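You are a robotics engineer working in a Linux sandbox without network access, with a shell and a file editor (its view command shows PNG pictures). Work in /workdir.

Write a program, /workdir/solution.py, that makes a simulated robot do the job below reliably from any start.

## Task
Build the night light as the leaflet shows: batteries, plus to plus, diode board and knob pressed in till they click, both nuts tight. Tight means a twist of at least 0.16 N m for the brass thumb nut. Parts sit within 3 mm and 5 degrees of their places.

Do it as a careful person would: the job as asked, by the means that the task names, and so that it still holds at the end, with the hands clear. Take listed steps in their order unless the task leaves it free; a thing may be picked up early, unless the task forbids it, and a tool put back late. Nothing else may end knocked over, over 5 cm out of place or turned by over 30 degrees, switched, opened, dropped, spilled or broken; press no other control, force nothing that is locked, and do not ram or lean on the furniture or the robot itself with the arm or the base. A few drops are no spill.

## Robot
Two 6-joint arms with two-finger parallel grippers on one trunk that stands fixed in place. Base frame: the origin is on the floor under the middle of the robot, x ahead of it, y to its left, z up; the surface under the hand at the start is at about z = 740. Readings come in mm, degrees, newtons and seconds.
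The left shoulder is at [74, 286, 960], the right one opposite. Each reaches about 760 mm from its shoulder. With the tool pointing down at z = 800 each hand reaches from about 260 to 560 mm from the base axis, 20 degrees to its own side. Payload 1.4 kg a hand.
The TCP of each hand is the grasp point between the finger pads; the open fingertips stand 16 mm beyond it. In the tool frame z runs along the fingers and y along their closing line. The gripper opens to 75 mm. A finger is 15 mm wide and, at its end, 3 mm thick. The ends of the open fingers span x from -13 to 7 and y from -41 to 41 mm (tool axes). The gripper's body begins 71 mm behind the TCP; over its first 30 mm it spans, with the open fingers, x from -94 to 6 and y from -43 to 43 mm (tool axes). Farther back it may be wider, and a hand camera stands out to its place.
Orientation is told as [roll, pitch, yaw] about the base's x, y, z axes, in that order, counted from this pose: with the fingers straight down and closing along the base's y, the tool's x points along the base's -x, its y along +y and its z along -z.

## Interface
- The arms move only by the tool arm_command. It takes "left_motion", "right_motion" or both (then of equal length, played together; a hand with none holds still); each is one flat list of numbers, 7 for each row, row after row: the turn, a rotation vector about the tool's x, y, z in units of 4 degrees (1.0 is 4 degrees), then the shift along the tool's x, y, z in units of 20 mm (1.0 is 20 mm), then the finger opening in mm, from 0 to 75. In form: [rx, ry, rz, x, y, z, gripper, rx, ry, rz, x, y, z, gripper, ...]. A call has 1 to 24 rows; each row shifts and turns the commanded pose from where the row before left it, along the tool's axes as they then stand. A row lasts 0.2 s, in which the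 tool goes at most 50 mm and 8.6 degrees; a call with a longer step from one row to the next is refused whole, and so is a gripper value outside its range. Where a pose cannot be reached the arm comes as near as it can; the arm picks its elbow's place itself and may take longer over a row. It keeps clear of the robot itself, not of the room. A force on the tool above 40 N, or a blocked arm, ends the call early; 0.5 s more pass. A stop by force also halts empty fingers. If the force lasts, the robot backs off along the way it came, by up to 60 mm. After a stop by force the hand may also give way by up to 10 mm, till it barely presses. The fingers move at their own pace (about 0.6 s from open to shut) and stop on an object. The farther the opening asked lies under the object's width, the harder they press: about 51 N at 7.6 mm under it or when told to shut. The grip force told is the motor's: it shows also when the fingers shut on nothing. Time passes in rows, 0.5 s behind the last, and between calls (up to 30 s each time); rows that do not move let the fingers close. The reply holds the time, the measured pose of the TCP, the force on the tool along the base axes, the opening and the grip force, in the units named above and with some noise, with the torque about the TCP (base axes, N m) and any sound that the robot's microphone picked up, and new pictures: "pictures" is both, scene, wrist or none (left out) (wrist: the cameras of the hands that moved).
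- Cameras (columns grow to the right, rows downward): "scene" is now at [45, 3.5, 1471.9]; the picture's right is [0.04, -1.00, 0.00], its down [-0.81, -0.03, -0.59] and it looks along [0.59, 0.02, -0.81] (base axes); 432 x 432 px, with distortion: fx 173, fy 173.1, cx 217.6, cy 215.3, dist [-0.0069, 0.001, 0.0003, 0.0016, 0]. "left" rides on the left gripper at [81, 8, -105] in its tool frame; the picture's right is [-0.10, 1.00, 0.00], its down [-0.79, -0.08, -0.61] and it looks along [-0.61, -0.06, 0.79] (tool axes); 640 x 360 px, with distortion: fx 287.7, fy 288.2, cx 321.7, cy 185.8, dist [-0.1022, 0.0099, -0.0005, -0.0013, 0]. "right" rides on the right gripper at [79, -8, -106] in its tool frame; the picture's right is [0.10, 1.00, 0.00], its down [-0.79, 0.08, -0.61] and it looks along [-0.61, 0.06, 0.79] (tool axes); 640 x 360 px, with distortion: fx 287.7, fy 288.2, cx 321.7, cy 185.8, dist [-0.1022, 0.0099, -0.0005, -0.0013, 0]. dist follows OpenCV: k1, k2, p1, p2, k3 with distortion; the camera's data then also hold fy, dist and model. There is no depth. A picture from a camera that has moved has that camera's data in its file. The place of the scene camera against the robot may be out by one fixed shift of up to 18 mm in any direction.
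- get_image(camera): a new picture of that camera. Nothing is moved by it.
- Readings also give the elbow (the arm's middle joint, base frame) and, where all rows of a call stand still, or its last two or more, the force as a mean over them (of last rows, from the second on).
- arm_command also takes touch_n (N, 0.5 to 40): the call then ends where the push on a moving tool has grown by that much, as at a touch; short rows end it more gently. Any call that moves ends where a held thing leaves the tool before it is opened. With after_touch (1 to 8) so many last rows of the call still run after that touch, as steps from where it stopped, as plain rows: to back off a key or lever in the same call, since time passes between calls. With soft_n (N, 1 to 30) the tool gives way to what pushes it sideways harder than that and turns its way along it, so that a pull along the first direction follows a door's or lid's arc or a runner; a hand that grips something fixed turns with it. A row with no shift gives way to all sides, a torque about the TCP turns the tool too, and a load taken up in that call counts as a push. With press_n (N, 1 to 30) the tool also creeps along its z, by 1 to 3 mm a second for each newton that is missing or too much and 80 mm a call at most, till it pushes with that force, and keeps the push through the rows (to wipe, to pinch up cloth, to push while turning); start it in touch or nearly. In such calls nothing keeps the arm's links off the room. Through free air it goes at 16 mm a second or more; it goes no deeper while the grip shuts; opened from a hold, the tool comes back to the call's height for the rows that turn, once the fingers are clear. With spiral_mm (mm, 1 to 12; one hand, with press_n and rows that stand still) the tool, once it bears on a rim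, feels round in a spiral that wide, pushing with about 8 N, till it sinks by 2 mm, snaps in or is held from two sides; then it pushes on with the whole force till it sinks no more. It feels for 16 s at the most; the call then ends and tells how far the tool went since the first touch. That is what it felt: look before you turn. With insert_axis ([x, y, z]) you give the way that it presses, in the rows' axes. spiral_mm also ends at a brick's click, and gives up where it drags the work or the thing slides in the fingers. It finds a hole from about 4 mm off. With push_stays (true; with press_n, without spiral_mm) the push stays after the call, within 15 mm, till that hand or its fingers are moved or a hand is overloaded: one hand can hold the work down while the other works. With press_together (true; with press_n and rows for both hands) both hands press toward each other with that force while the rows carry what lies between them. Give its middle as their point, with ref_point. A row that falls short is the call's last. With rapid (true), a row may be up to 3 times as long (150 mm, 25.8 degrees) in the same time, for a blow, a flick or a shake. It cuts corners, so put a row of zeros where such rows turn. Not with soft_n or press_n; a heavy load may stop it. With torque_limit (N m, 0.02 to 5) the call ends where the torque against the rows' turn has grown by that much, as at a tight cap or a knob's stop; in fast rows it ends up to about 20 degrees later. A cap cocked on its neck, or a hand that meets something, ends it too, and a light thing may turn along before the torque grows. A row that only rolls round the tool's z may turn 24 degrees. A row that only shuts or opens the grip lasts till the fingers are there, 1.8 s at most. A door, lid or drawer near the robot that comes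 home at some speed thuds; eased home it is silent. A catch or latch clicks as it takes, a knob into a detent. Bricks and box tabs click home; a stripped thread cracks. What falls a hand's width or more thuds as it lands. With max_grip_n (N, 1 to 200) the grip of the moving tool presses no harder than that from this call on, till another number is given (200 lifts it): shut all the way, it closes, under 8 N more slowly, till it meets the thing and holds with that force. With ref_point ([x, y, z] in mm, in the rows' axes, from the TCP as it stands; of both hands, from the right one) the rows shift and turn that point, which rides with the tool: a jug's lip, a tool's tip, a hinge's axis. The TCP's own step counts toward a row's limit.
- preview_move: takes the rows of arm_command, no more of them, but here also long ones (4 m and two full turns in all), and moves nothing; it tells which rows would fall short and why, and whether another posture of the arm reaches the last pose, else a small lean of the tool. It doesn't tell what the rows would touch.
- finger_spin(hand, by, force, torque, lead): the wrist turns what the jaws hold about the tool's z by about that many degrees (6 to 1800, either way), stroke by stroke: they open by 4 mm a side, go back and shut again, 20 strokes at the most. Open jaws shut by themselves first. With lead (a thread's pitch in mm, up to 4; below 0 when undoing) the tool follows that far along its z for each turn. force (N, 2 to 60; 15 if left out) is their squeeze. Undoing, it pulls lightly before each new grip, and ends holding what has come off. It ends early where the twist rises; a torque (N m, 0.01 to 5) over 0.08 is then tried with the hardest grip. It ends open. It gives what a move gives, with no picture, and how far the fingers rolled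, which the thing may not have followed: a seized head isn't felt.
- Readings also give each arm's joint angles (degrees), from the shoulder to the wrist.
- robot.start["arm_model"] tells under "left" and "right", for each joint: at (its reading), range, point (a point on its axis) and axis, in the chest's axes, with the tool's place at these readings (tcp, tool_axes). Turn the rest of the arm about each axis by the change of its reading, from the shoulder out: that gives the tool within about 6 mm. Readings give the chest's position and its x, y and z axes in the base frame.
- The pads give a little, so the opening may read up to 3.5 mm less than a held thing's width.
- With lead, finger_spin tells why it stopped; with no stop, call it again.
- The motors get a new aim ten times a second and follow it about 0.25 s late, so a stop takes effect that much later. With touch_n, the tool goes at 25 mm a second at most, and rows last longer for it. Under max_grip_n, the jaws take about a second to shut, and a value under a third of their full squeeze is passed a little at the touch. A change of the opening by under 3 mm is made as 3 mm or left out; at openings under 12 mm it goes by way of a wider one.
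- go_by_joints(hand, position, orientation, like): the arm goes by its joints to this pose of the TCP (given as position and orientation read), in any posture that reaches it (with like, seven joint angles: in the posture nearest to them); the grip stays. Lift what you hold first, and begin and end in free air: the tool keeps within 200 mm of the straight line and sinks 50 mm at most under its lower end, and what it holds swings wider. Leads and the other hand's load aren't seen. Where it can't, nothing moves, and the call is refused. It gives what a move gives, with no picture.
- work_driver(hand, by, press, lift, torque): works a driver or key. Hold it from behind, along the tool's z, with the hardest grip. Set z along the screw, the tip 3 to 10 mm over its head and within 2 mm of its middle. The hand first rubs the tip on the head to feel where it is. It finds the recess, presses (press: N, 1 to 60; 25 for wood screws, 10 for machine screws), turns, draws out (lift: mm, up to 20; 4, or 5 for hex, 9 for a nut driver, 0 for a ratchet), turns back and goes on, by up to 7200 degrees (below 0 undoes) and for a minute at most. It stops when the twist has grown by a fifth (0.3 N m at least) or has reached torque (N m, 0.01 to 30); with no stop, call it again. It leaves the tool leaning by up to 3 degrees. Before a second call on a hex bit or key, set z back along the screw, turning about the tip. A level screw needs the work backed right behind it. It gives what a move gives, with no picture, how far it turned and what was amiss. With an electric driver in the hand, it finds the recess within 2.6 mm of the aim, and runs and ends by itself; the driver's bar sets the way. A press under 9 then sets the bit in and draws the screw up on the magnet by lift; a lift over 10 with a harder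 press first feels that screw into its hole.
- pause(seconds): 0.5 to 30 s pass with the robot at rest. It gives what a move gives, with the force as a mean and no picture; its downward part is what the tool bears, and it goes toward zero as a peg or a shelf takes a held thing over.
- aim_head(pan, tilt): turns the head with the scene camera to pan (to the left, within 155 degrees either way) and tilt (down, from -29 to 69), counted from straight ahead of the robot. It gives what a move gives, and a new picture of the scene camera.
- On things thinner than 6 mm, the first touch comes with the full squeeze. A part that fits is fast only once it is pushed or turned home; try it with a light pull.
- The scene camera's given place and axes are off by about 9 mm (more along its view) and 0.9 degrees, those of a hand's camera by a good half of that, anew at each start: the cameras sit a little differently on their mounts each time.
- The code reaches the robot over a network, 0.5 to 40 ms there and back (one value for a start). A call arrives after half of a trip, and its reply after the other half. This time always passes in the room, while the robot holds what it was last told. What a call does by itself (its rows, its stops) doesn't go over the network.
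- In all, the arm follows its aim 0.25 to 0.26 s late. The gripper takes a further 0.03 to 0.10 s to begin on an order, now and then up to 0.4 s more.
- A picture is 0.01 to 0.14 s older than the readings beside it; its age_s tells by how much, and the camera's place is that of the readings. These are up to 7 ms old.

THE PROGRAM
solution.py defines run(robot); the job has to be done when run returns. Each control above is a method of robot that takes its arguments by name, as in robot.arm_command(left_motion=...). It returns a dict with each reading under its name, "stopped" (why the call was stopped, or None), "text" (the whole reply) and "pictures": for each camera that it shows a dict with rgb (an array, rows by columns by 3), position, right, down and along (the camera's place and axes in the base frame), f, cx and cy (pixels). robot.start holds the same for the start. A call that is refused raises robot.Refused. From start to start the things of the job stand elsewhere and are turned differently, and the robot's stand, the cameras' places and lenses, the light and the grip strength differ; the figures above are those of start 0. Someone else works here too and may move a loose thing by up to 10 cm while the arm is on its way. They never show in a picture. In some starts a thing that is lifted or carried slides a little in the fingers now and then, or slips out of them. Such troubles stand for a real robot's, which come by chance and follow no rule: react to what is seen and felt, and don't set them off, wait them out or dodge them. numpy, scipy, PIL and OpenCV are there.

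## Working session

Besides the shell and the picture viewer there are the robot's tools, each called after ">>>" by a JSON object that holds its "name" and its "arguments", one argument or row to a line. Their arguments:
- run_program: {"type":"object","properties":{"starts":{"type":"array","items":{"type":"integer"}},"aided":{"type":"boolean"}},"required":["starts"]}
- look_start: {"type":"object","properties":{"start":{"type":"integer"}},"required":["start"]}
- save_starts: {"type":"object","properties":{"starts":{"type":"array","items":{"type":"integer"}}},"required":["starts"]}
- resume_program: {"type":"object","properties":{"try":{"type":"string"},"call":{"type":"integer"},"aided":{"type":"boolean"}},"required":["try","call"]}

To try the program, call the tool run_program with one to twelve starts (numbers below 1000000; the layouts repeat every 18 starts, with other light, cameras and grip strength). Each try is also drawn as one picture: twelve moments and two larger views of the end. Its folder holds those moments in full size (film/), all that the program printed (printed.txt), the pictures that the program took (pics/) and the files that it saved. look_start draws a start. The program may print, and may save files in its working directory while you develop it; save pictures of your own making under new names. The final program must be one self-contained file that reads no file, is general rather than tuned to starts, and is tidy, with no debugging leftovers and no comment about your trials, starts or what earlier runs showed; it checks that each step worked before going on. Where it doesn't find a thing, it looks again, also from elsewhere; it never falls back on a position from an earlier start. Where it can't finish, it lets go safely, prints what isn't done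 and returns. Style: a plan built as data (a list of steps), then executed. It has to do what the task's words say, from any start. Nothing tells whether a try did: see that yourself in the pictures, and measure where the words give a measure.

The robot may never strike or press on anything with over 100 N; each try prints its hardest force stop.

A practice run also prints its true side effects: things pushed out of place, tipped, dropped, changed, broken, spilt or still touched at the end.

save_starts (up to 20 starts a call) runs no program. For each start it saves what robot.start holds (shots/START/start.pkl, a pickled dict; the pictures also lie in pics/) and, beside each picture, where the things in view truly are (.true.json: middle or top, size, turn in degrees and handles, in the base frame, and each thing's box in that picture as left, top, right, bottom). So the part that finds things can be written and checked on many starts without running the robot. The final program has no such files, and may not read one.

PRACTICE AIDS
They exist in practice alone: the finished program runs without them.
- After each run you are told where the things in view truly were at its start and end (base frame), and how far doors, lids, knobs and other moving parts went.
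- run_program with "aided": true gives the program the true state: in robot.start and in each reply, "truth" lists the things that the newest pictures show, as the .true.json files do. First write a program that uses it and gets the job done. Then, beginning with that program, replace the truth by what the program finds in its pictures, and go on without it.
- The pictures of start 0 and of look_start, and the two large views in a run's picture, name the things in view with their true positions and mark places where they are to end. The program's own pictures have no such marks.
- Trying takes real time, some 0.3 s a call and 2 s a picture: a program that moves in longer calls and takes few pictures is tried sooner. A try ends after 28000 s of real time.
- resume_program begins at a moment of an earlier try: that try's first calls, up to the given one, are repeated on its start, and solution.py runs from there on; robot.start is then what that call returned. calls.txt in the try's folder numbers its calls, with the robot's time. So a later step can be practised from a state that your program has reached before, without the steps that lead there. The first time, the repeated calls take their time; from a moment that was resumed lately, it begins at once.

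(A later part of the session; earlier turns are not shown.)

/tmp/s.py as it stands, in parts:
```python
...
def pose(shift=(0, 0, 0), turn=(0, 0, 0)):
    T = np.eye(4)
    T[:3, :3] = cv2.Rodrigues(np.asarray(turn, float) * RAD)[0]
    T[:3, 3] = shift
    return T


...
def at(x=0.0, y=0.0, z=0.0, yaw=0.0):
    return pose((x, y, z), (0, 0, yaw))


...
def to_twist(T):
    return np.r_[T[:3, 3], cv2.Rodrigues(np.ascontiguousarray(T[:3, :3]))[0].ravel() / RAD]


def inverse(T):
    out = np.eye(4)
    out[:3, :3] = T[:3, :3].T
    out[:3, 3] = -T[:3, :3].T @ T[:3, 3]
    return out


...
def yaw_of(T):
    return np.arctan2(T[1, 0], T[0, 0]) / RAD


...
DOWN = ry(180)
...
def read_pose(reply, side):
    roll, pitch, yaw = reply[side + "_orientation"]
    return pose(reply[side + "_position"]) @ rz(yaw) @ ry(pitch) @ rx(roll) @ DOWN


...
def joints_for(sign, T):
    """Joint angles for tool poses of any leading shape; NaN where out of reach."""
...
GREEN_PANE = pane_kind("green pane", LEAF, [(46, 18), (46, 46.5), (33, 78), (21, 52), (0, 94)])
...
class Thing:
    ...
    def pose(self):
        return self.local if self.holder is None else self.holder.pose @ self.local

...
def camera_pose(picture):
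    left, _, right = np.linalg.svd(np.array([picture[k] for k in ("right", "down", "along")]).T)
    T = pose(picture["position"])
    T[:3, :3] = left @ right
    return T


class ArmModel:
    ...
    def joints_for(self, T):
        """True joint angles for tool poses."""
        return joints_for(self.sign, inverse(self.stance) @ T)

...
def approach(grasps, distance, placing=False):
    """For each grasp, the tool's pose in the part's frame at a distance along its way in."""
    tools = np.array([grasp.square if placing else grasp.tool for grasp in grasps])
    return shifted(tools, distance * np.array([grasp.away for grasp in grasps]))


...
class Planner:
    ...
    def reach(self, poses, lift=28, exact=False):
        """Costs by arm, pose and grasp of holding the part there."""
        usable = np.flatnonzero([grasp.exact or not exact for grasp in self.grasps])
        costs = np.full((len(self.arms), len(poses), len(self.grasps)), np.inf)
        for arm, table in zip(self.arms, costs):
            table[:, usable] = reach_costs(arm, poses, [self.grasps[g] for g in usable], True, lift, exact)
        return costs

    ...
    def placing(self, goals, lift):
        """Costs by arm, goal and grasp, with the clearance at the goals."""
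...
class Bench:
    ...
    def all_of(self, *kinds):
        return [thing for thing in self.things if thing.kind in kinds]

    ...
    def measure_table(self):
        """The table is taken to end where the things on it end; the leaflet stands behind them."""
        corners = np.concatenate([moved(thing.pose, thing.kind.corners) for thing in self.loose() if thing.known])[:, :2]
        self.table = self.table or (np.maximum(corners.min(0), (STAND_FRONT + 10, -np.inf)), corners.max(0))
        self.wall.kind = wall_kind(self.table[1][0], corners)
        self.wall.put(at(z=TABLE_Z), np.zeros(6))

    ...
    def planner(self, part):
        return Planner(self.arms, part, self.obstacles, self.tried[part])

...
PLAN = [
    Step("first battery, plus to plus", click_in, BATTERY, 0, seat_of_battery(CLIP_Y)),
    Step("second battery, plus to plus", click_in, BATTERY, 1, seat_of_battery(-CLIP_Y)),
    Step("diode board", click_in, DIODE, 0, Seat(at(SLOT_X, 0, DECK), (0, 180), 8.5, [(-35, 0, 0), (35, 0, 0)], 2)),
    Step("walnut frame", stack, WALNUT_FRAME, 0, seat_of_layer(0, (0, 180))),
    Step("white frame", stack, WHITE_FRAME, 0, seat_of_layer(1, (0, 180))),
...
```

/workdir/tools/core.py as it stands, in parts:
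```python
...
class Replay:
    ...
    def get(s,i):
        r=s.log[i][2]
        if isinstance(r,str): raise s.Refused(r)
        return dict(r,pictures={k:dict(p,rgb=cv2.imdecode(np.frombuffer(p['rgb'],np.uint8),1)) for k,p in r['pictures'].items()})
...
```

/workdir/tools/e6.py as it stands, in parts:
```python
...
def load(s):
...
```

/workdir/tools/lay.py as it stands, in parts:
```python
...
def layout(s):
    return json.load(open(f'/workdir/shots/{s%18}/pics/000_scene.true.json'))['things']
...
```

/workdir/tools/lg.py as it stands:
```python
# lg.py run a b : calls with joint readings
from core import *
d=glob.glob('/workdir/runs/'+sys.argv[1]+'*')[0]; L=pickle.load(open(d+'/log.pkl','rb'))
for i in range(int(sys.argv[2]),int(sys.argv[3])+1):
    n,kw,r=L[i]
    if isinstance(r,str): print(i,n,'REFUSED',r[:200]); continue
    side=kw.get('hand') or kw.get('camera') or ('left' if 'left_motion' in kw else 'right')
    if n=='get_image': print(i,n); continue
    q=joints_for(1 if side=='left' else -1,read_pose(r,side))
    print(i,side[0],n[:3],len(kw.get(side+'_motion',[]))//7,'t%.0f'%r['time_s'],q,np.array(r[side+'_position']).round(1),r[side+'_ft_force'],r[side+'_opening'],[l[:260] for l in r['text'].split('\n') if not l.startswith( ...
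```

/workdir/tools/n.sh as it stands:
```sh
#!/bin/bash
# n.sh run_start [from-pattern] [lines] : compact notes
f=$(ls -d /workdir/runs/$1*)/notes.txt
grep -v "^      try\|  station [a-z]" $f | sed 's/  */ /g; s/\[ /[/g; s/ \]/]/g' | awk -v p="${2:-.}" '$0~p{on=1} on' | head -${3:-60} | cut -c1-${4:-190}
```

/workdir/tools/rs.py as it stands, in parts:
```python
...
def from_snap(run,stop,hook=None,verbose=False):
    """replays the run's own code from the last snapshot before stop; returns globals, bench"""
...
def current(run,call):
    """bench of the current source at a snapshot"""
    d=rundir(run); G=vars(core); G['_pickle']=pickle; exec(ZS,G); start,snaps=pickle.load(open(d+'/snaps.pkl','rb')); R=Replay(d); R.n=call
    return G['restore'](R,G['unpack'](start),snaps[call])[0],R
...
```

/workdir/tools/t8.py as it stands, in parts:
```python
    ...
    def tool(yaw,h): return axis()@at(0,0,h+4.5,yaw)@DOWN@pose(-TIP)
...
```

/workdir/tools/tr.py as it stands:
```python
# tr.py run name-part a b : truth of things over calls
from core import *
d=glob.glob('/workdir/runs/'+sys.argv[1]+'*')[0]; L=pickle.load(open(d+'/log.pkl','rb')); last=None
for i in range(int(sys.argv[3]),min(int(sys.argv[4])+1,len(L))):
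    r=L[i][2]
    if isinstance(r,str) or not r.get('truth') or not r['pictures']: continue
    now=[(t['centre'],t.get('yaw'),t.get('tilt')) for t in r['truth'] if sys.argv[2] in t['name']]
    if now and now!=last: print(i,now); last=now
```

```bash
cd /workdir; cat > tools/x1.py <<'E'
from rs import *
b,R=current('035_start54',683)
b.measure_table()
g=b.all_of(GREEN_PANE)[0]; seat=PLAN[10].seat
P=b.planner(g); goals=b.base.pose@seat.places
pl=P.placing(goals,36); rc=P.reach(goals,36,True)
for i,gr in enumerate(P.grasps):
    if gr.exact and np.isfinite(P.taking[1,i]+rc[1,0,i]) or gr.exact and abs(to_twist(gr.tool@DOWN)[4])<3: 
        T=g.pose@approach([gr],0)[0]; T2=g.pose@approach([gr],28)[0]
        print(to_twist(gr.tool@DOWN),P.taking[1,i],rc[1,0,i],pl[1,0,i],b.arms[1].joints_for(T),b.arms[1].joints_for(T2))
print(g.position, b.board.position)
E
python3 tools/x1.py; ls runs/035_start54; grep -i -A12 "side effect" runs/035_start54/printed.txt | head -30; python3 - <<'E'
import pickle
L=pickle.load(open('/workdir/runs/035_start54/log.pkl','rb'))
print(sorted({t['name'] for t in L[0][2]['truth']}))
E
```

```text
[ 1.5   0.   80.98  0.    0.    0.  ] inf inf inf [-10.82  71.06  30.55  80.09  90.22  81.7 ] [-10.81    nan    nan    nan  90.22  81.71]
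[ -1.5    0.    80.98   0.    -0.   180.  ] inf 0.46085187799001515 0.46085187799001515 [ -0.74  67.78  37.04  76.9   89.92 -88.22] [ -0.75  69.3   27.65  84.76  89.92 -88.22]
[  1.35  -0.    81.93  15.69  -0.   179.32] inf 0.0 0.0 [ -4.35  68.11  35.    78.92  80.03 -91.86] [ -4.35  70.89  23.09  88.05  80.03 -91.85]
[  -4.31    0.     81.41   15.69   -0.   -179.32] inf inf inf [  2.7   69.47  35.92  77.24  99.77 -84.7 ] [  2.69  70.85  26.8   84.97  99.77 -84.71]
[  4.17  -0.    82.36  31.26  -0.   177.27] inf 0.0 0.0 [ -7.99  71.04  29.15  83.5   70.23 -95.81] [ -7.98    nan    nan    nan  70.23 -95.8 ]
[  -6.98    0.     81.33   31.26   -0.   -177.27] inf inf inf [  5.87  73.29  31.74  79.7  109.5  -81.1 ] [  5.85  75.65  20.62  88.45 109.5  -81.12]
[  6.85  -0.    82.25  46.59  -0.   173.87] inf 0.0 0.0 [ -11.52     nan     nan     nan   60.65 -100.33] [ -11.51     nan     nan     nan   60.64 -100.32]
[  -9.45    0.     80.75   46.59   -0.   -173.87] inf inf inf [  8.64  81.35  20.06  86.63 119.02 -77.21] [  8.62    nan    nan    nan 119.02 -77.23]
[  9.33  -0.    81.6   61.56  -0.   169.14] inf 0.0 0.0 [ -14.82     nan     nan     nan   51.43 -105.8 ] [ -14.8      nan     nan     nan   51.42 -105.78]
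[ -11.63    0.     79.67   61.56   -0.   -169.14] inf inf inf [ 10.96    nan    nan    nan 128.27 -72.74] [ 10.93    nan    nan    nan 128.28 -72.76]
[-6.5   0.   80.98  0.    0.    0.  ] inf inf inf [-9.95 70.27 32.11 79.32 90.19 82.58] [-9.94   nan   nan   nan 90.19 82.59]
[ -9.5    0.    80.98   0.    -0.   180.  ] inf 0.8474239402268139 0.8474239402268139 [  0.15  67.95  36.7   77.06  89.89 -87.33] [  0.14  69.58  27.09  85.04  89.89 -87.34]
[ -6.65  -0.    81.93  15.69  -0.   179.32] inf 0.0 0.0 [ -3.46  67.88  35.46  78.54  80.   -90.95] [ -3.46  70.4   24.07  87.4   80.   -90.95]
[ -12.31    0.     81.41   15.69   -0.   -179.32] inf inf inf [  3.59  70.05  34.76  77.96  99.73 -83.8 ] [  3.58  71.87  24.77  86.14  99.73 -83.81]
[ -3.83  -0.    82.36  31.26  -0.   177.27] inf 0.0 0.0 [ -7.1   70.18  30.85  82.34  70.18 -94.87] [ -7.1     nan    nan    nan  70.18 -94.86]
[ -14.98    0.     81.33   31.26   -0.   -177.27] inf inf inf [  6.74  74.51  29.29  81.22 109.43 -80.18] [  6.72    nan    nan    nan 109.43 -80.2 ]
[ -1.15  -0.    82.25  46.59  -0.   173.87] inf 0.0 0.0 [-10.65    nan    nan    nan  60.55 -99.34] [-10.64    nan    nan    nan  60.54 -99.33]
[ -17.45    0.     80.75   46.59   -0.   -173.87] inf inf inf [  9.5     nan    nan    nan 118.9  -76.24] [  9.48    nan    nan    nan 118.9  -76.27]
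[  1.33  -0.    81.6   61.56  -0.   169.14] inf 0.0 0.0 [ -13.97     nan     nan     nan   51.26 -104.73] [ -13.95     nan     nan     nan   51.25 -104.71]
[ -19.63    0.     79.67   61.56   -0.   -169.14] inf inf inf [ 11.8     nan    nan    nan 128.08 -71.69] [ 11.78    nan    nan    nan 128.09 -71.72]
[ 9.5   0.   80.98  0.    0.    0.  ] inf inf inf [-11.69  72.02  28.64  81.04  90.25  80.83] [-11.68    nan    nan    nan  90.25  80.84]
[  6.5    0.    80.98   0.    -0.   180.  ] inf 0.10555919196345229 0.10555919196345229 [ -1.63  67.67  37.24  76.8   89.95 -89.11] [ -1.64  69.14  27.98  84.6   89.95 -89.11]
[  9.35  -0.    81.93  15.69  -0.   179.32] inf 0.0 0.0 [ -5.24  68.43  34.38  79.38  80.06 -92.76] [ -5.24  71.63  21.61  88.95  80.06 -92.76]
[   3.69    0.     81.41   15.69   -0.   -179.32] inf inf inf [  1.82  68.98  36.88  76.61  99.81 -85.6 ] [  1.81  70.07  28.35  84.05  99.81 -85.61]
[ 12.17  -0.    82.36  31.26  -0.   177.27] inf 0.0 0.0 [ -8.87  72.12  27.02  84.88  70.29 -96.74] [ -8.86    nan    nan    nan  70.29 -96.73]
[   1.02    0.     81.33   31.26   -0.   -177.27] inf inf inf [  4.99  72.29  33.74  78.39 109.57 -82.03] [  4.98  73.57  24.8   86.03 109.57 -82.04]
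[ 14.85  -0.    82.25  46.59  -0.   173.87] inf 0.0 0.0 [ -12.39     nan     nan     nan   60.75 -101.32] [ -12.37     nan     nan     nan   60.75 -101.3 ]
[  -1.45    0.     80.75   46.59   -0.   -173.87] inf inf inf [  7.78  78.5   25.83  83.23 119.14 -78.19] [  7.76    nan    nan    nan 119.14 -78.21]
[ 17.33  -0.    81.6   61.56  -0.   169.14] inf 0.0 0.0 [ -15.67     nan     nan     nan   51.6  -106.87] [ -15.65     nan     nan     nan   51.6  -106.84]
[  -3.63    0.     79.67   61.56   -0.   -169.14] inf inf inf [ 10.11    nan    nan    nan 128.45 -73.79] [ 10.09    nan    nan    nan 128.46 -73.82]
[ 564.65 -356.33  746.01] [ 472.33 -290.47  739.99]
calls.txt
film
film.png
log.pkl
notes.txt
pics
printed.txt
snaps.pkl
solution.py
['blue acrylic pane', 'blue battery', 'brass thumb nut', 'dimmer knob', 'diode board', 'frame parts board', 'green acrylic pane', 'night light base', 'orange acrylic pane', 'pane parts board', 'slotted top plate', 'walnut frame', 'white acrylic frame']
```

```bash
cd /workdir; for s in 54 60 63 65 67; do echo "## $s"; python3 tools/tr.py 035_start$s "pane parts" 0 1000 | cut -c1-100 | (head -1; echo ...; tail -6); done; for s in 23 26 28 33 34 40 43 48 38 19 21 29; do echo "## $s"; python3 tools/tr.py 034_start$s "pane parts" 0 1500 | cut -c1-100 | sed -n '1p;$p'; done
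```

```text
## 54
0 [([503.0, -295.0, 750.0], -90.0, 0)]
...
## 60
0 [([503.0, -295.0, 750.0], -90.0, 0)]
...
## 63
0 [([453.0, -295.0, 750.0], -90.0, 0)]
...
## 65
0 [([503.0, -295.0, 750.0], -90.0, 0)]
...
## 67
0 [([503.0, -345.0, 750.0], -90.0, 0)]
...
## 23
0 [([403.0, -145.0, 750.0], -90.0, 0)]
0 [([403.0, -145.0, 750.0], -90.0, 0)]
## 26
0 [([353.0, -245.0, 750.0], -90.0, 0)]
0 [([353.0, -245.0, 750.0], -90.0, 0)]
## 28
0 [([503.0, -295.0, 750.0], -90.0, 0)]
618 [([470.0, -291.0, 750.0], -92.0, 0)]
## 33
0 [([453.0, -295.0, 750.0], -90.0, 0)]
0 [([453.0, -295.0, 750.0], -90.0, 0)]
## 34
0 [([503.0, -245.0, 750.0], -90.0, 0)]
674 [([466.0, -244.0, 750.0], -92.0, 0)]
## 40
0 [([446.0, -202.0, 750.0], -84.0, 0)]
0 [([446.0, -202.0, 750.0], -84.0, 0)]
## 43
0 [([503.0, -145.0, 750.0], -90.0, 0)]
0 [([503.0, -145.0, 750.0], -90.0, 0)]
## 48
0 [([403.0, -195.0, 750.0], -90.0, 0)]
374 [([400.0, -193.0, 750.0], -91.0, 0)]
## 38
0 [([353.0, -245.0, 750.0], -90.0, 0)]
0 [([353.0, -245.0, 750.0], -90.0, 0)]
## 19
0 [([453.0, -195.0, 750.0], -90.0, 0)]
0 [([453.0, -195.0, 750.0], -90.0, 0)]
## 21
0 [([503.0, -295.0, 750.0], -90.0, 0)]
758 [([476.0, -290.0, 750.0], -93.0, 0)]
## 29
0 [([503.0, -295.0, 750.0], -90.0, 0)]
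395 [([517.0, -600.0, 750.0], -60.0, 0)]
```

```bash
cd /workdir; cat > tools/x2.py <<'E'
from core import *
from lay import layout
for s in range(18):
    L=layout(s); g=lambda n:[t for t in L if t['name']==n][0]
    print(s,'board',g('pane parts board')['centre'][:2],g('pane parts board')['yaw'],[ (n[0],g(n+' acrylic pane')['centre'][:2]) for n in ('orange','green','blue')])
E
python3 tools/x2.py; grep -n "IN_SLOT" -B2 -A12 src/m7_search.py | sed -n 1,70p
```

```text
0 board [503.0, -295.0] -90.0 [('o', [523.0, -229.0]), ('g', [598.0, -357.0]), ('b', [598.0, -229.0])]
1 board [453.0, -195.0] -90.0 [('o', [473.0, -129.0]), ('g', [548.0, -257.0]), ('b', [548.0, -129.0])]
2 board [353.0, -245.0] -90.0 [('o', [373.0, -179.0]), ('g', [448.0, -307.0]), ('b', [448.0, -179.0])]
3 board [503.0, -295.0] -90.0 [('o', [523.0, -229.0]), ('g', [598.0, -357.0]), ('b', [598.0, -229.0])]
4 board [446.0, -202.0] -84.0 [('o', [458.0, -134.0]), ('g', [547.0, -253.0]), ('b', [533.0, -126.0])]
5 board [403.0, -145.0] -90.0 [('o', [423.0, -79.0]), ('g', [498.0, -207.0]), ('b', [498.0, -79.0])]
6 board [503.0, -295.0] -90.0 [('o', [523.0, -229.0]), ('g', [598.0, -357.0]), ('b', [598.0, -229.0])]
7 board [503.0, -145.0] -90.0 [('o', [523.0, -79.0]), ('g', [598.0, -207.0]), ('b', [598.0, -79.0])]
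8 board [353.0, -245.0] -90.0 [('o', [373.0, -179.0]), ('g', [448.0, -307.0]), ('b', [448.0, -179.0])]
9 board [453.0, -295.0] -90.0 [('o', [473.0, -229.0]), ('g', [548.0, -357.0]), ('b', [548.0, -229.0])]
10 board [503.0, -295.0] -90.0 [('o', [523.0, -229.0]), ('g', [598.0, -357.0]), ('b', [598.0, -229.0])]
11 board [503.0, -295.0] -90.0 [('o', [523.0, -229.0]), ('g', [598.0, -357.0]), ('b', [598.0, -229.0])]
12 board [403.0, -195.0] -90.0 [('o', [423.0, -129.0]), ('g', [498.0, -257.0]), ('b', [498.0, -129.0])]
13 board [503.0, -345.0] -90.0 [('o', [523.0, -279.0]), ('g', [598.0, -407.0]), ('b', [598.0, -279.0])]
14 board [403.0, -145.0] -90.0 [('o', [423.0, -79.0]), ('g', [498.0, -207.0]), ('b', [498.0, -79.0])]
15 board [453.0, -295.0] -90.0 [('o', [473.0, -229.0]), ('g', [548.0, -357.0]), ('b', [548.0, -229.0])]
16 board [503.0, -245.0] -90.0 [('o', [523.0, -179.0]), ('g', [598.0, -307.0]), ('b', [598.0, -179.0])]
17 board [416.0, -328.0] -87.0 [('o', [432.0, -261.0]), ('g', [514.0, -385.0]), ('b', [507.0, -257.0])]
5-SEARCH_X, SEARCH_Y, CELL, TILE = np.arange(0, 900, 2.0), np.arange(-840, 840, 2.0), 2.0, 60
6-PANE_SLOTS = [at(x, y, 6) for x in (-66, 62) for y in (20, 95)]
7:IN_SLOT = np.array([0.5, 0.5, 0.3, 0.4, 0.4, 0.3])
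8-BOARDS = [PANE_BOARD, FRAME_BOARD]
9-FLAT_KINDS = STAGES + BOARDS
10-MISTAKEN_TURNS = {**dict.fromkeys(STAGES, (0, 180)), PANE_BOARD: (0, 90, 180, 270), FRAME_BOARD: (0, 90)}
11-
12-
13-def edge_maps(view, height, colours, pool):
14-    """For each colour and each of 16 outward directions, how well the top view shows such an edge."""
15-    grid = np.stack(np.meshgrid(SEARCH_X, SEARCH_Y, [height], indexing="ij"), -1)[:, :, 0]
16-    eye, pixels = view.source.camera[:3, 3], view.pixels(grid)
17-    seen = (sample(view.free, pixels) > 0) & view.shows(pixels) & (np.linalg.norm(grid - eye, axis=2) < 1.7 * (eye[2] - height))
18-    top, maps = sample(view.smooth, pixels), []
19-    for colour in colours:
--
200-            taken = [other.position for other in self.things if other.known and other.kind in PANES]
201-            places = [self.board.pose @ slot for slot in PANE_SLOTS if self.board.known]
202:            yield self.weigh(thing, [(T, IN_SLOT) for T in places if all(np.linalg.norm(T[:3, 3] - p) > 20 for p in taken)])
203-            return
204-        supports = [other for other in self.things if other.kind in BOARDS or atop and other.holder in (None, self.base)]
205-        groups, turns = self.guesses(kind, atop), MISTAKEN_TURNS.get(kind, (0,))
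206-        for place, rank in sorted(itertools.product(range(5), range(3)), key=lambda pair: pair[0] + 1.5 * pair[1]):
207-            for _, T, index in groups[place][rank:rank + 1] if place < len(groups) else []:
208-                sighted = self.weigh(thing, [(*rest, index, T @ rz(turn)) for turn in turns for rest in rests(kind, T @ rz(turn), supports)[:2]])
209-                tally, _, T = max(sighted, key=merit)
210-                if tally[0] > tally[1]:
211-                    rested = self.weigh(thing, [rest for turn in turns for rest in rests(kind, T @ rz(turn), supports)])
212-                    uneven = np.ptp(heights(moved(T, underside(kind) * 1.3), supports)) > 0
213-                    yield rested + [(tally * (0.95, 1), *rest) for tally, *rest in sighted if uneven]
214-
```

```bash
cd /workdir; tools/n.sh 035_start67 "== white frame try 0" 24 190; echo; tools/n.sh 035_start67 "== green pane try 0" 34 170; python3 tools/tr.py 035_start67 "green" 790 900; python3 tools/tr.py 035_start67 "pane parts" 0 1000
```

```text
== white frame try 0 call 244 t 425
 station 199 [353.9 -50. 743. 0. 0. -90.] 47.2 54.7
 white frame: left cost 3.6 final True gap 8.0 tool [-83.5 0. 18.3 0. 0. 0.] goal [450.9 -36.39 767.56 -0.01 -0.01 -66.5]
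 [246l] white frame True 0.93/219/2.5 slip 1 
TROUBLE call 246: the left arm does not reach that far
== white frame try 1 call 246 t 439
 station 199 [428.9 -50. 743. 0. 0. -60.] 58.1 66.0
 white frame: left cost 15.4 final False gap 8.0 tool [104.5 -4.17 19.68 15.69 -15.69 89.] goal [424.02 273. 756.04 -0.02 0.01 -83.13]
 [249l] white frame True 0.75/237/2.7 slip 1 
TROUBLE call 249: the left arm does not reach that far
== white frame try 2 call 249 t 456
 station 199 [428.9 -50. 743. 0. 0. -60.] 58.3 66.2
 white frame: left cost 15.5 final False gap 8.0 tool [-104.5 -4.17 19.68 15.69 -15.69 89.] goal [424.29 273.03 756.04 -0.02 0.01 -83.15]
 [252l] white frame True 0.71/230/2.2 slip 0 
 [253l] white frame True 0.76/219/3.8 slip 0 
 steer 1 miss 1.78 [0. 0. 0. -0.37 0.19 0.]
 grasp err [-7.23 0.3 -0.75 -0.19 -1.43 0.04]
 [259l] white frame True 0.71/171/3.0 slip 0 
 in hand [6.68 0.23 1.09 0.24 1.21 -0.22] 23.8 [4.8, 0.5, -0.8]
 [262l] white frame True 0.70/169/0.7 slip 0 
 [267l] white frame True 0.96/280/1.1 slip 0 
 white frame: left cost 1.7 final True gap 8.0 tool [53.5 0. 18.3 0. -0. 180.] goal [451.47 -36.24 767.55 -0.01 0.01 113.41]
 [269l] white frame True 0.94/226/1.9 slip 0 
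 [270l] white frame True 0.96/221/1.3 slip 0 

== green pane try 0 call 812 t 1332
 green pane: right cost 3.9 final False gap 8.0 tool [-4.31 -1.38 95.67 -15.64 -7.8 178.71] goal [558.84 -406.61 746.03 -0.41 0.38 -90.23]
 [815r] pane board True 1.00/184/4.2 slip 0.25 
 [815r] green pane True 1.00/140/4.1 slip 0.25 
 [816r] pane board True 1.00/169/3.8 slip 1 
 [816r] green pane True 1.00/55/2.8 slip 1 
TROUBLE call 816: the green pane has been moved
== green pane try 1 call 816 t 1341
 green pane: right cost 4.6 final True gap 8.0 tool [-1.5 0. 80.98 0. -0. 180.] goal [474.96 -72.17 769.64 0.14 -0.48 -65.82]
 [819r] pane board True 0.73/97/2.4 slip 1 
 [819r] green pane True 1.00/97/5.0 slip 0 
TROUBLE call 819: the green pane has been moved
== green pane try 2 call 819 t 1347
 green pane: right cost 5.4 final False gap 8.0 tool [-1.35 -2.55 96.05 8.98 -9.98 -0.79] goal [564.72 -407.54 746.03 0.46 -0.5 -89.94]
 [824r] pane board True 0.99/99/2.0 slip 0 
 [824r] green pane True 0.87/62/3.2 slip 0.25 
 [825r] pane board True 1.00/87/1.5 slip 0 
 [825r] green pane True 0.91/67/2.4 slip 0 
 steer 1 miss 1.69 [0. 0. 0. -0.38 0.03 0.]
 grasp err [0.94 -3.95 0.06 0.68 0.2 -0.12]
 found pane board True [467.72 -338.58 739.99 -0.01 -0. -93.27] [546. 4.]
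 green pane: right cost 0.0 final True gap 8.0 tool [1.5 0. 80.98 0. 0. 0.] goal [474.95 -72.19 769.65 0.15 -0.48 -65.82]
 [846r] pane board True 1.00/112/2.9 slip 0 
 [846r] green pane True 0.81/69/3.7 slip 0.25 
 [849r] pane board True 0.99/106/2.6 slip 0 
 [849r] green pane True 0.99/70/1.8 slip 0 
 steer 1 miss 0.41 [0. 0. 0. -0.04 -0.12 0.]
 grasp err [-0.72 0.78 -1.05 -0.11 -0.08 0.05]
 [856r] pane board True 1.00/109/1.2 slip 0 
 [856r] green pane True 0.86/49/1.1 slip 0 
 in hand [0.25 0.2 5.03 -0.08 -0.56 -0.1] 3.1 [-0.9, -0.2, -1.7]
 [859r] base True 0.99/379/1.5 slip 0 
 [859r] green pane True 0.93/53/1.4 slip 0 
 [861r] base True 0.96/379/1.2 slip 0 
791 [([596.0, -407.0, 793.0], -90.0, 3)]
838 [([558.0, -408.0, 793.0], -94.0, 0)]
856 [([556.0, -407.0, 836.0], -94.0, 1)]
859 [([465.0, -76.0, 854.0], -66.0, 5)]
861 [([479.0, -73.0, 850.0], -66.0, 4)]
866 [([474.0, -74.0, 845.0], -66.0, 4)]
872 [([475.0, -74.0, 845.0], -66.0, 4)]
875 [([477.0, -73.0, 845.0], -66.0, 5)]
881 [([472.0, -76.0, 837.0], -65.0, 4)]
886 [([470.0, -77.0, 852.0], -65.0, 4)]
891 [([478.0, -74.0, 844.0], -66.0, 4)]
896 [([476.0, -73.0, 844.0], -66.0, 5)]
899 [([477.0, -74.0, 844.0], -66.0, 4)]
0 [([503.0, -345.0, 750.0], -90.0, 0)]
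838 [([467.0, -340.0, 750.0], -94.0, 0)]
921 [([465.0, -340.0, 750.0], -93.0, 0)]
```

```bash
cd /workdir; cat tools/ovl.py | head -30; python3 tools/lg.py 035_start67 812 825 | cut -c1-220; python3 tools/ovl.py 035_start67 2 1 - 815 816 819 824
```

```text
# ovl.py run cols scale crop|- call... : replays the run's own solution and draws the belief after the looks at these calls
from rs import *
run,cols,sc=sys.argv[1],int(sys.argv[2]),float(sys.argv[3]); crop=None if sys.argv[4]=='-' else [int(x) for x in sys.argv[4].split(',')]
calls=[int(a) for a in sys.argv[5:]]; ims={}
def hook(G):
    tr=G['View'].track
    def track(v,thing,*a,**k):
        r=tr(v,thing,*a,**k); n=v.source.robot.n
        if n in calls:
            o=overlay(v,[t for t in v.things if t.known],sc,crop); cv2.putText(o,str(n),(2,12),0,.45,(255,0,0),1); ims[n]=o
        return r
    G['View'].track=track
for n in sorted(calls)[::-1]:
    if n not in ims: from_snap(run,n,hook)
save('/workdir/view/a.png',grid([ims[n] for n in calls if n in ims],cols))
812 r arm 5 t1332 [23.17 42.42 75.48 58.53 88.44 89.17] [461.  -75.6 854.7] [-0.2, 0.0, -2.1] 12.2 
813 r go_ 0 t1332 [23.2  42.36 75.54 58.43 88.45 89.2 ] [461.1 -75.3 854.9] [1.2, -0.5, -1.5] 12.2 
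814 r arm 24 t1338 [ -2.11  63.82  29.85  78.34  98.18 -77.7 ] [ 585.5 -385.6  889.1] [1.4, 0.1, 0.9] 45.2 
815 r arm 3 t1339 [ -4.28  65.33  27.1   77.78  99.09 -93.24] [ 602.3 -410.4  892.3] [-6.7, 1.2, -0.6] 45.2 
816 r arm 6 t1341 [ -3.92  58.61  45.74  63.75  99.17 -94.56] [ 602.6 -407.2  869.4] [6.9, -1.1, 0.2] 20.2 
817 r arm 9 t1344 [ -4.    62.56  27.86  78.49  99.13 -94.49] [ 601.4 -407.7  913.6] [-5.6, 0.2, -1.1] 20.2 
818 r go_ 0 t1345 [ -4.01  62.51  27.3   78.4   99.19 -94.53] [ 603.4 -408.1  917.1] [-0.3, -0.1, 0.4] 20.2 
819 r arm 7 t1347 [ -7.46  67.21  29.75  78.84  88.93 -97.6 ] [ 587.5 -409.9  852.1] [-6.9, 1.4, -0.5] 45.2 
820 r arm 4 t1349 [ -7.42  70.17  23.54  75.34  88.92 -97.65] [ 618.3 -413.5  858. ] [-11.9, 1.5, -3.1] 45.2 
821 r arm 3 t1350 [ -7.39  65.5   22.86  76.36  88.84 -97.65] [ 622.7 -413.5  905.4] [0.2, -0.2, -0.7] 45.2 
822 r go_ 0 t1351 [ -7.36  64.71  23.26  75.64  88.89 -97.66] [ 625.2 -413.7  911.8] [-6.0, 0.6, -1.3] 45.2 
823 r arm 24 t1356 [-14.    60.16  35.32  70.31  96.62  67.9 ] [ 591.5 -410.5  887.2] [2.7, -0.4, 0.3] 45.2 
824 r arm 2 t1357 [-14.18  59.75  36.24  69.82  97.13  75.74] [ 596.  -413.1  887.6] [4.2, -0.7, 0.3] 45.2 
825 r arm 5 t1359 [-14.64  53.67  53.62  56.39  96.18  76.35] [ 591.6 -413.4  863.8] [6.7, -1.5, 0.0] 20.2 
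```

View /workdir/view/a.png

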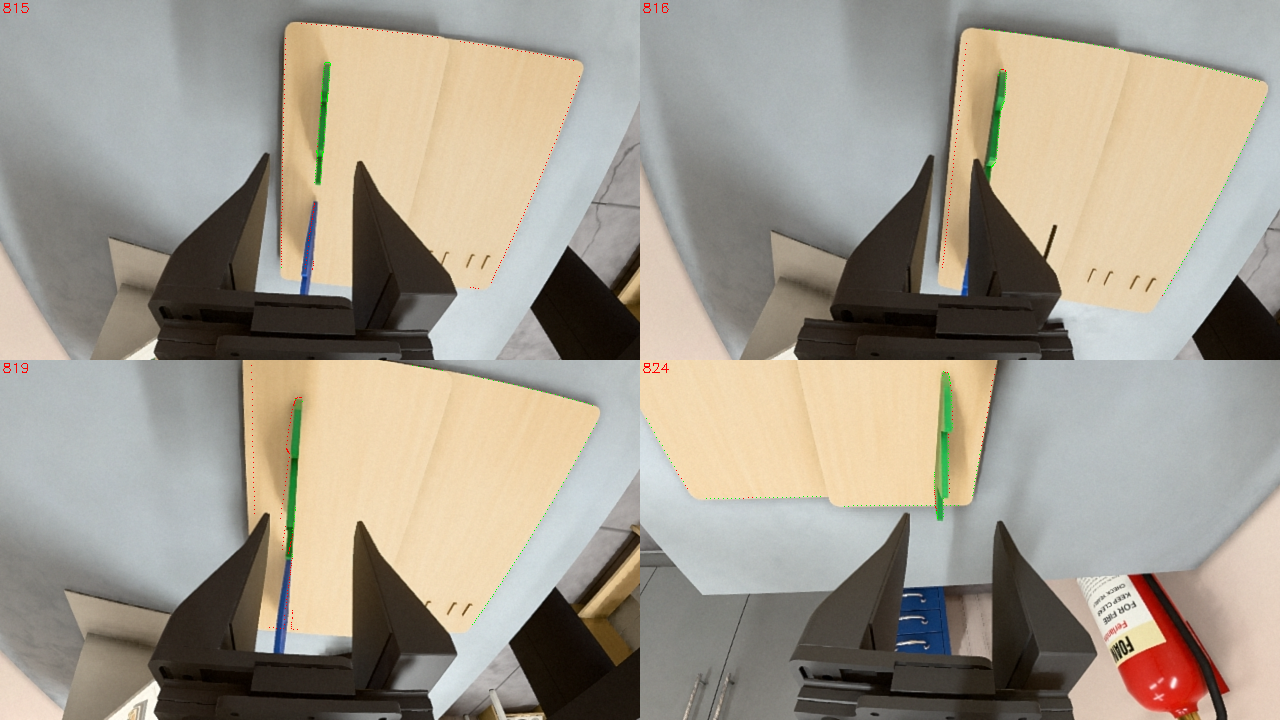

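```bash
cd /workdir; cat > tools/x3.py <<'E'
from rs import *
run=sys.argv[1]; stop=int(sys.argv[2]); name=sys.argv[3]
def hook(G):
    tr=G['View'].track
    def track(v,thing,*a,**k):
        before=thing.pose.copy(); r=tr(v,thing,*a,**k); n=v.source.robot.n; s=v.source
        if thing.name==name:
            Tb=at(503,-345,740,-90); cam=Tb@inverse(thing.pose)@s.camera; raw=camera_pose(v.picture)
            print(n,'true-raw tcp',(cam@inverse(s.eye))[:3,3]-read_pose(s.reply,s.side)[:3,3],'rot',to_twist(cam@inverse(raw))[3:],'thing',thing.position,yaw_of(thing.pose).round(1),'err',s.errors[:10],'age',v.picture.get('age_s'))
        return r
    G['View'].track=track
from_snap(run,stop,hook)
E
python3 tools/x3.py 035_start67 826 "pane board"; python3 tools/x3.py 035_start67 760 "pane board"; python3 - <<'E'
import pickle
L=pickle.load(open('/workdir/runs/035_start67/log.pkl','rb'))
for i in (815,816,819): print(L[i][2]['text'][:900]); print({k:v for k,v in L[i][1].items() if 'motion' not in k})
E
```

```text
time_s: 1339.0
left_position: [267.4, 428.6, 957.8]
left_orientation: [0.8, -3.7, 29.6]
left_ft_force: [0.9, 0.4, -0.9]
left_torque: [0.03, -0.05, 0.05]
left_opening: 41.7
left_grip_force: 0.1
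left_joint angles: [-31.1, 0.2, 0.0, 108.9, 67.1, 90.7, -1.5]
left_elbow: [78.0, 310.9, 1224.2]
right_position: [602.3, -410.4, 892.3]
right_orientation: [-9.4, 9.5, 87.4]
right_ft_force: [-6.7, 1.2, -0.6]
right_torque: [0.03, -0.09, -0.09]
right_opening: 45.2
right_grip_force: 0.1
right_joint angles: [-4.3, 65.3, 0.0, 27.1, 77.7, 99.0, -93.3]
right_elbow: [318.9, -319.3, 1070.1]
right joints allow a turn about the tool's z of: [0.0, -20.0]
chest position: [-0.1, -0.2, 960.0]
chest axes: [[1.0, 0.0, 0.0], [0.0, 1.0, 0.0], [0.0, 0.0, 1.0]]
head pan, tilt: [0.3, 52.9]
{'pictures': 'wrist'}
time_s: 1340.9
left_position: [267.4, 428.7, 957.9]
left_orientation: [0.8, -3.8, 29.6]
left_ft_force: [1.5, -0.1, -0.7]
left_torque: [0.07, -0.03, 0.03]
left_opening: 41.7
left_grip_force: 0.0
left_joint angles: [-31.1, 0.2, 0.0, 108.9, 67.1, 90.7, -1.5]
left_elbow: [78.0, 310.9, 1224.2]
right_position: [602.6, -407.2, 869.4]
right_orientation: [-11.3, 9.9, 88.7]
right_ft_force: [6.9, -1.1, 0.2]
right_torque: [0.07, 0.05, -0.03]
right_opening: 20.2
right_grip_force: 0.1
right_joint angles: [-3.9, 58.6, 0.0, 45.7, 63.8, 99.1, -94.6]
right_elbow: [304.7, -316.8, 1097.1]
right joints allow a turn about the tool's z of: [30.0, -20.0]
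chest position: [-0.1, -0.2, 960.0]
chest axes: [[1.0, 0.0, 0.0], [0.0, 1.0, 0.0], [0.0, 0.0, 1.0]]
head pan, tilt: [0.3, 52.9]
{'pictures': 'wrist'}
time_s: 1346.9
left_position: [267.8, 428.9, 958.4]
left_orientation: [0.8, -3.8, 29.6]
left_ft_force: [0.1, -0.4, 0.1]
left_torque: [0.06, 0.0, 0.03]
left_opening: 41.7
left_grip_force: 0.0
left_joint angles: [-31.1, 0.2, 0.0, 108.8, 67.1, 90.7, -1.5]
left_elbow: [78.0, 310.9, 1224.2]
right_position: [587.5, -409.9, 852.1]
right_orientation: [-4.3, -0.5, 90.2]
right_ft_force: [-6.9, 1.4, -0.5]
right_torque: [-0.03, -0.1, -0.01]
right_opening: 45.2
right_grip_force: 0.0
right_joint angles: [-7.5, 67.3, 0.0, 29.5, 79.0, 88.9, -97.6]
right_elbow: [321.0, -334.0, 1062.0]
right joints allow a turn about the tool's z of: [0.0, -10.0]
chest position: [-0.1, -0.2, 960.0]
chest axes: [[1.0, 0.0, 0.0], [0.0, 1.0, 0.0], [0.0, 0.0, 1.0]]
head pan, tilt: [0.3, 52.9]
{'pictures': 'wrist'}
```

```bash
cd /workdir; sed -i "s/v.picture.get('age_s'))/v.picture.get('age_s'),file=sys.stderr)/" tools/x3.py; python3 tools/x3.py 035_start67 826 "pane board"; python3 tools/x3.py 035_start67 760 "pane board"; python3 tools/x3.py 035_start67 935 "pane board"
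```

```text
815 true-raw tcp [-7.07  4.93 -5.84] rot [-0.78  4.45 -0.07] thing [ 509.6  -345.54  739.99] -89.6 err [0.58 0.69 0.13 2.37 1.07 0.5  0.03 0.1  1.16 0.94] age 0.116
816 true-raw tcp [15.65  1.35 -4.71] rot [-0.98  4.42 -0.28] thing [ 485.59 -344.07  739.87] -89.7 err [0.58 0.65 0.13 2.4  1.08 0.49 0.03 0.1  1.25 0.93] age 0.125
819 true-raw tcp [-1.28  6.03 -0.05] rot [-1.13  3.81  0.6 ] thing [ 505.33 -345.83  739.83] -89.9 err [0.58 0.66 0.13 2.42 1.07 0.49 0.03 0.1  1.23 0.92] age 0.125
824 true-raw tcp [-2.67  8.66 -6.85] rot [1.2  2.97 1.13] thing [ 506.04 -345.6   739.95] -90.0 err [0.58 0.67 0.13 2.4  1.08 0.5  0.03 0.1  1.16 0.91] age 0.13
825 true-raw tcp [-3.06  8.59 -6.99] rot [1.01 3.01 0.8 ] thing [ 505.68 -345.79  739.95] -90.0 err [0.58 0.68 0.14 2.38 1.08 0.5  0.03 0.1  1.14 0.9 ] age 0.123
741 true-raw tcp [-2.65  1.72 -4.12] rot [0.01 2.77 0.41] thing [ 503.94 -344.55  739.97] -89.9 err [0.6  0.69 0.18 2.3  1.08 0.51 0.03 0.1  1.06 0.76] age 0.124
743 true-raw tcp [-1.88  3.94 -1.33] rot [0.28 2.37 0.8 ] thing [ 503.97 -344.53  739.96] -89.9 err [0.59 0.7  0.18 2.29 1.07 0.5  0.03 0.11 1.07 0.74] age 0.13
749 true-raw tcp [-0.47  0.89 -3.02] rot [0.07 2.2  0.44] thing [ 503.88 -344.5   739.97] -89.9 err [0.59 0.69 0.17 2.32 1.07 0.51 0.03 0.1  1.08 0.75] age 0.13
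913 true-raw tcp [32.03  3.16 -3.11] rot [0.02 2.27 4.04] thing [ 469.11 -339.26  740.  ] -93.4 err [0.57 0.75 0.06 2.5  1.07 0.49 0.03 0.08 1.19 0.96] age 0.109
915 true-raw tcp [30.37  2.96 -2.37] rot [0.34 2.49 3.98] thing [ 469.12 -339.13  739.99] -93.4 err [0.57 0.74 0.06 2.49 1.07 0.49 0.03 0.08 1.2  0.94] age 0.123
921 true-raw tcp [32.91  2.91 -3.32] rot [0.22 2.06 3.82] thing [ 468.88 -339.18  740.  ] -93.4 err [0.57 0.75 0.07 2.48 1.07 0.48 0.03 0.08 1.2  0.92] age 0.126
```

```bash
cd /workdir; python3 - <<'E'
import pickle,numpy as np
L=pickle.load(open('/workdir/runs/035_start67/log.pkl','rb'))
for i in (815,816,819,824,825):
    r=L[i][2]; print(i,r['time_s'],[(t['name'][:9],t['centre'],t.get('box')) for t in r['truth'] if 'pane' in t['name']]); p=r['pictures']['right']; print('   ',p['position'],p['along'],p['age_s'])
E
grep -v "^ *$" runs/035_start67/calls.txt | sed -n 812,820p | cut -c1-200
```

```text
815 1339.0 [('orange ac', [460.0, -78.0, 799.0], None), ('green acr', [596.0, -407.0, 793.0], None), ('blue acry', [598.0, -279.0, 810.0], None), ('pane part', [503.0, -345.0, 750.0], None)]
    [ 590.3 -470.9 1010.3] [ 0.0925  0.4663 -0.8798] 0.116
816 1340.9 [('orange ac', [460.0, -78.0, 799.0], None), ('green acr', [596.0, -407.0, 793.0], None), ('blue acry', [598.0, -279.0, 810.0], None), ('pane part', [503.0, -345.0, 750.0], None)]
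    [ 588.4 -467.1  987.2] [ 0.1058  0.4622 -0.8805] 0.125
819 1346.9 [('orange ac', [460.0, -78.0, 799.0], None), ('green acr', [596.0, -407.0, 793.0], None), ('blue acry', [598.0, -279.0, 810.0], None), ('pane part', [503.0, -345.0, 750.0], None)]
    [ 588.1 -490.2  958.3] [-0.0014  0.6155 -0.7882] 0.125
824 1357.2 [('orange ac', [460.0, -78.0, 799.0], None), ('green acr', [596.0, -407.0, 793.0], None), ('blue acry', [598.0, -279.0, 810.0], None), ('pane part', [503.0, -345.0, 750.0], None)]
    [ 569.7 -315.8  974.2] [ 0.2011 -0.7421 -0.6394] 0.13
825 1358.9 [('orange ac', [460.0, -78.0, 799.0], None), ('green acr', [596.0, -407.0, 793.0], None), ('blue acry', [598.0, -279.0, 810.0], None), ('pane part', [503.0, -345.0, 750.0], None)]
    [ 563.1 -316.2  950.4] [ 0.2172 -0.7392 -0.6376] 0.123
812 1331.5 s arm_command
813 1332.4 s go_by_joints
814 1337.9 s arm_command
815 1339.0 s arm_command
816 1340.9 s arm_command
817 1343.8 s arm_command
818 1344.7 s go_by_joints
819 1346.9 s arm_command
820 1348.7 s arm_command
```

```bash
cd /workdir; python3 tools/lg.py 035_start67 244 254 | cut -c1-150; python3 tools/tr.py 035_start67 "white" 0 260;  cat > tools/x4.py <<'E'
# how far does the arm move in an anchor, against the elbow angle
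from core import *
rows=[]
for d in sorted(glob.glob('/workdir/runs/035_*')):
    L=pickle.load(open(d+'/log.pkl','rb')); 
    for i in range(2,len(L)):
        n,kw,r=L[i]; pn,pk,p=L[i-1]
        if n!='go_by_joints' or isinstance(r,str) or isinstance(p,str) or pn=='get_image': continue
        s=kw['hand']
        if s+'_motion' not in pk: continue
        rows.append((p[s+'_joint angles'][3],np.linalg.norm(np.subtract(r[s+'_position'],p[s+'_position']))))
R=np.array(rows)
for a,b in itertools.pairwise((10,25,30,35,40,45,50,55,60,70,80,100,140)):
    x=R[(R[:,0]>=a)&(R[:,0]<b),1]
    if len(x): print(a,b,len(x),np.percentile(x,(50,90,100)))
E
python3 tools/x4.py
```

```text
244 l arm 5 t425 [ 41.6   60.39  54.78  61.65  91.38 -24.99] [426.7   4.7 798.9] [0.6, -0.7, -1.8] 66.0 
245 l go_ 0 t436 [ 41.59  60.08  54.86  61.47  91.31 -24.99] [427.5   3.8 800.9] [0.8, -1.4, -1.6] 66.0 
246 l arm 15 t439 [ -4.56  73.72  23.89  78.69  90.19 -87.07] [592.2 387.1 821.2] [-4.7, -1.2, 1.1] 74.0 
247 l arm 3 t441 [ -4.54  68.35  26.17  77.58  90.29 -87.15] [599.9 387.8 859.8] [4.3, 1.5, -0.4] 74.0 
248 l go_ 0 t451 [ -4.45  67.42  27.35  76.54  90.33 -87.17] [601.9 387.2 863.2] [-2.5, 1.2, -0.2] 74.0 
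249 l arm 18 t456 [12.72 63.   43.07 51.51 96.53 17.26] [607.8 182.4 831.2] [-2.1, 0.7, 1.1] 44.9 
250 l arm 9 t458 [13.28 56.14 46.06 56.56 96.65 18.3 ] [586.5 181.4 874.4] [5.5, -0.3, -0.5] 44.9 
251 l go_ 0 t468 [13.44 55.94 46.27 56.59 96.76 18.35] [585.6 180.4 875.1] [5.1, -1.1, -0.3] 44.9 
252 l arm 8 t471 [-10.88  66.34  36.62  63.12  90.04  -3.47] [579.2 402.6 825.7] [-4.8, -0.5, -0.1] 44.9 
253 l arm 7 t473 [-10.37  70.    35.21  58.67  89.66  -4.29] [595.5 400.3 800.9] [-5.8, -1.0, 0.1] 41.0 
254 l arm 2 t475 [-10.36  70.56  35.76  59.45  89.78  -4.42] [588.2 399.4 792.9] [4.7, 0.8, -0.6] 41.0 
0 [([602.0, 296.0, 761.0], -83.0, 0)]
259 [([588.0, 293.0, 779.0], -83.0, 2)]
10 25 2 [3.49 6.2  6.87]
25 30 3 [3.99 4.04 4.05]
30 35 5 [ 1.62 42.03 43.1 ]
35 40 18 [ 0.79  5.78 12.27]
40 45 21 [0.67 2.87 4.99]
45 50 26 [ 0.95  1.98 10.7 ]
50 55 21 [1.02 2.42 4.06]
55 60 10 [0.82 3.28 4.42]
60 70 65 [0.59 2.39 3.68]
70 80 297 [ 0.32  1.32 13.2 ]
80 100 163 [0.32 2.1  9.81]
100 140 280 [ 0.36  1.81 16.79]
```

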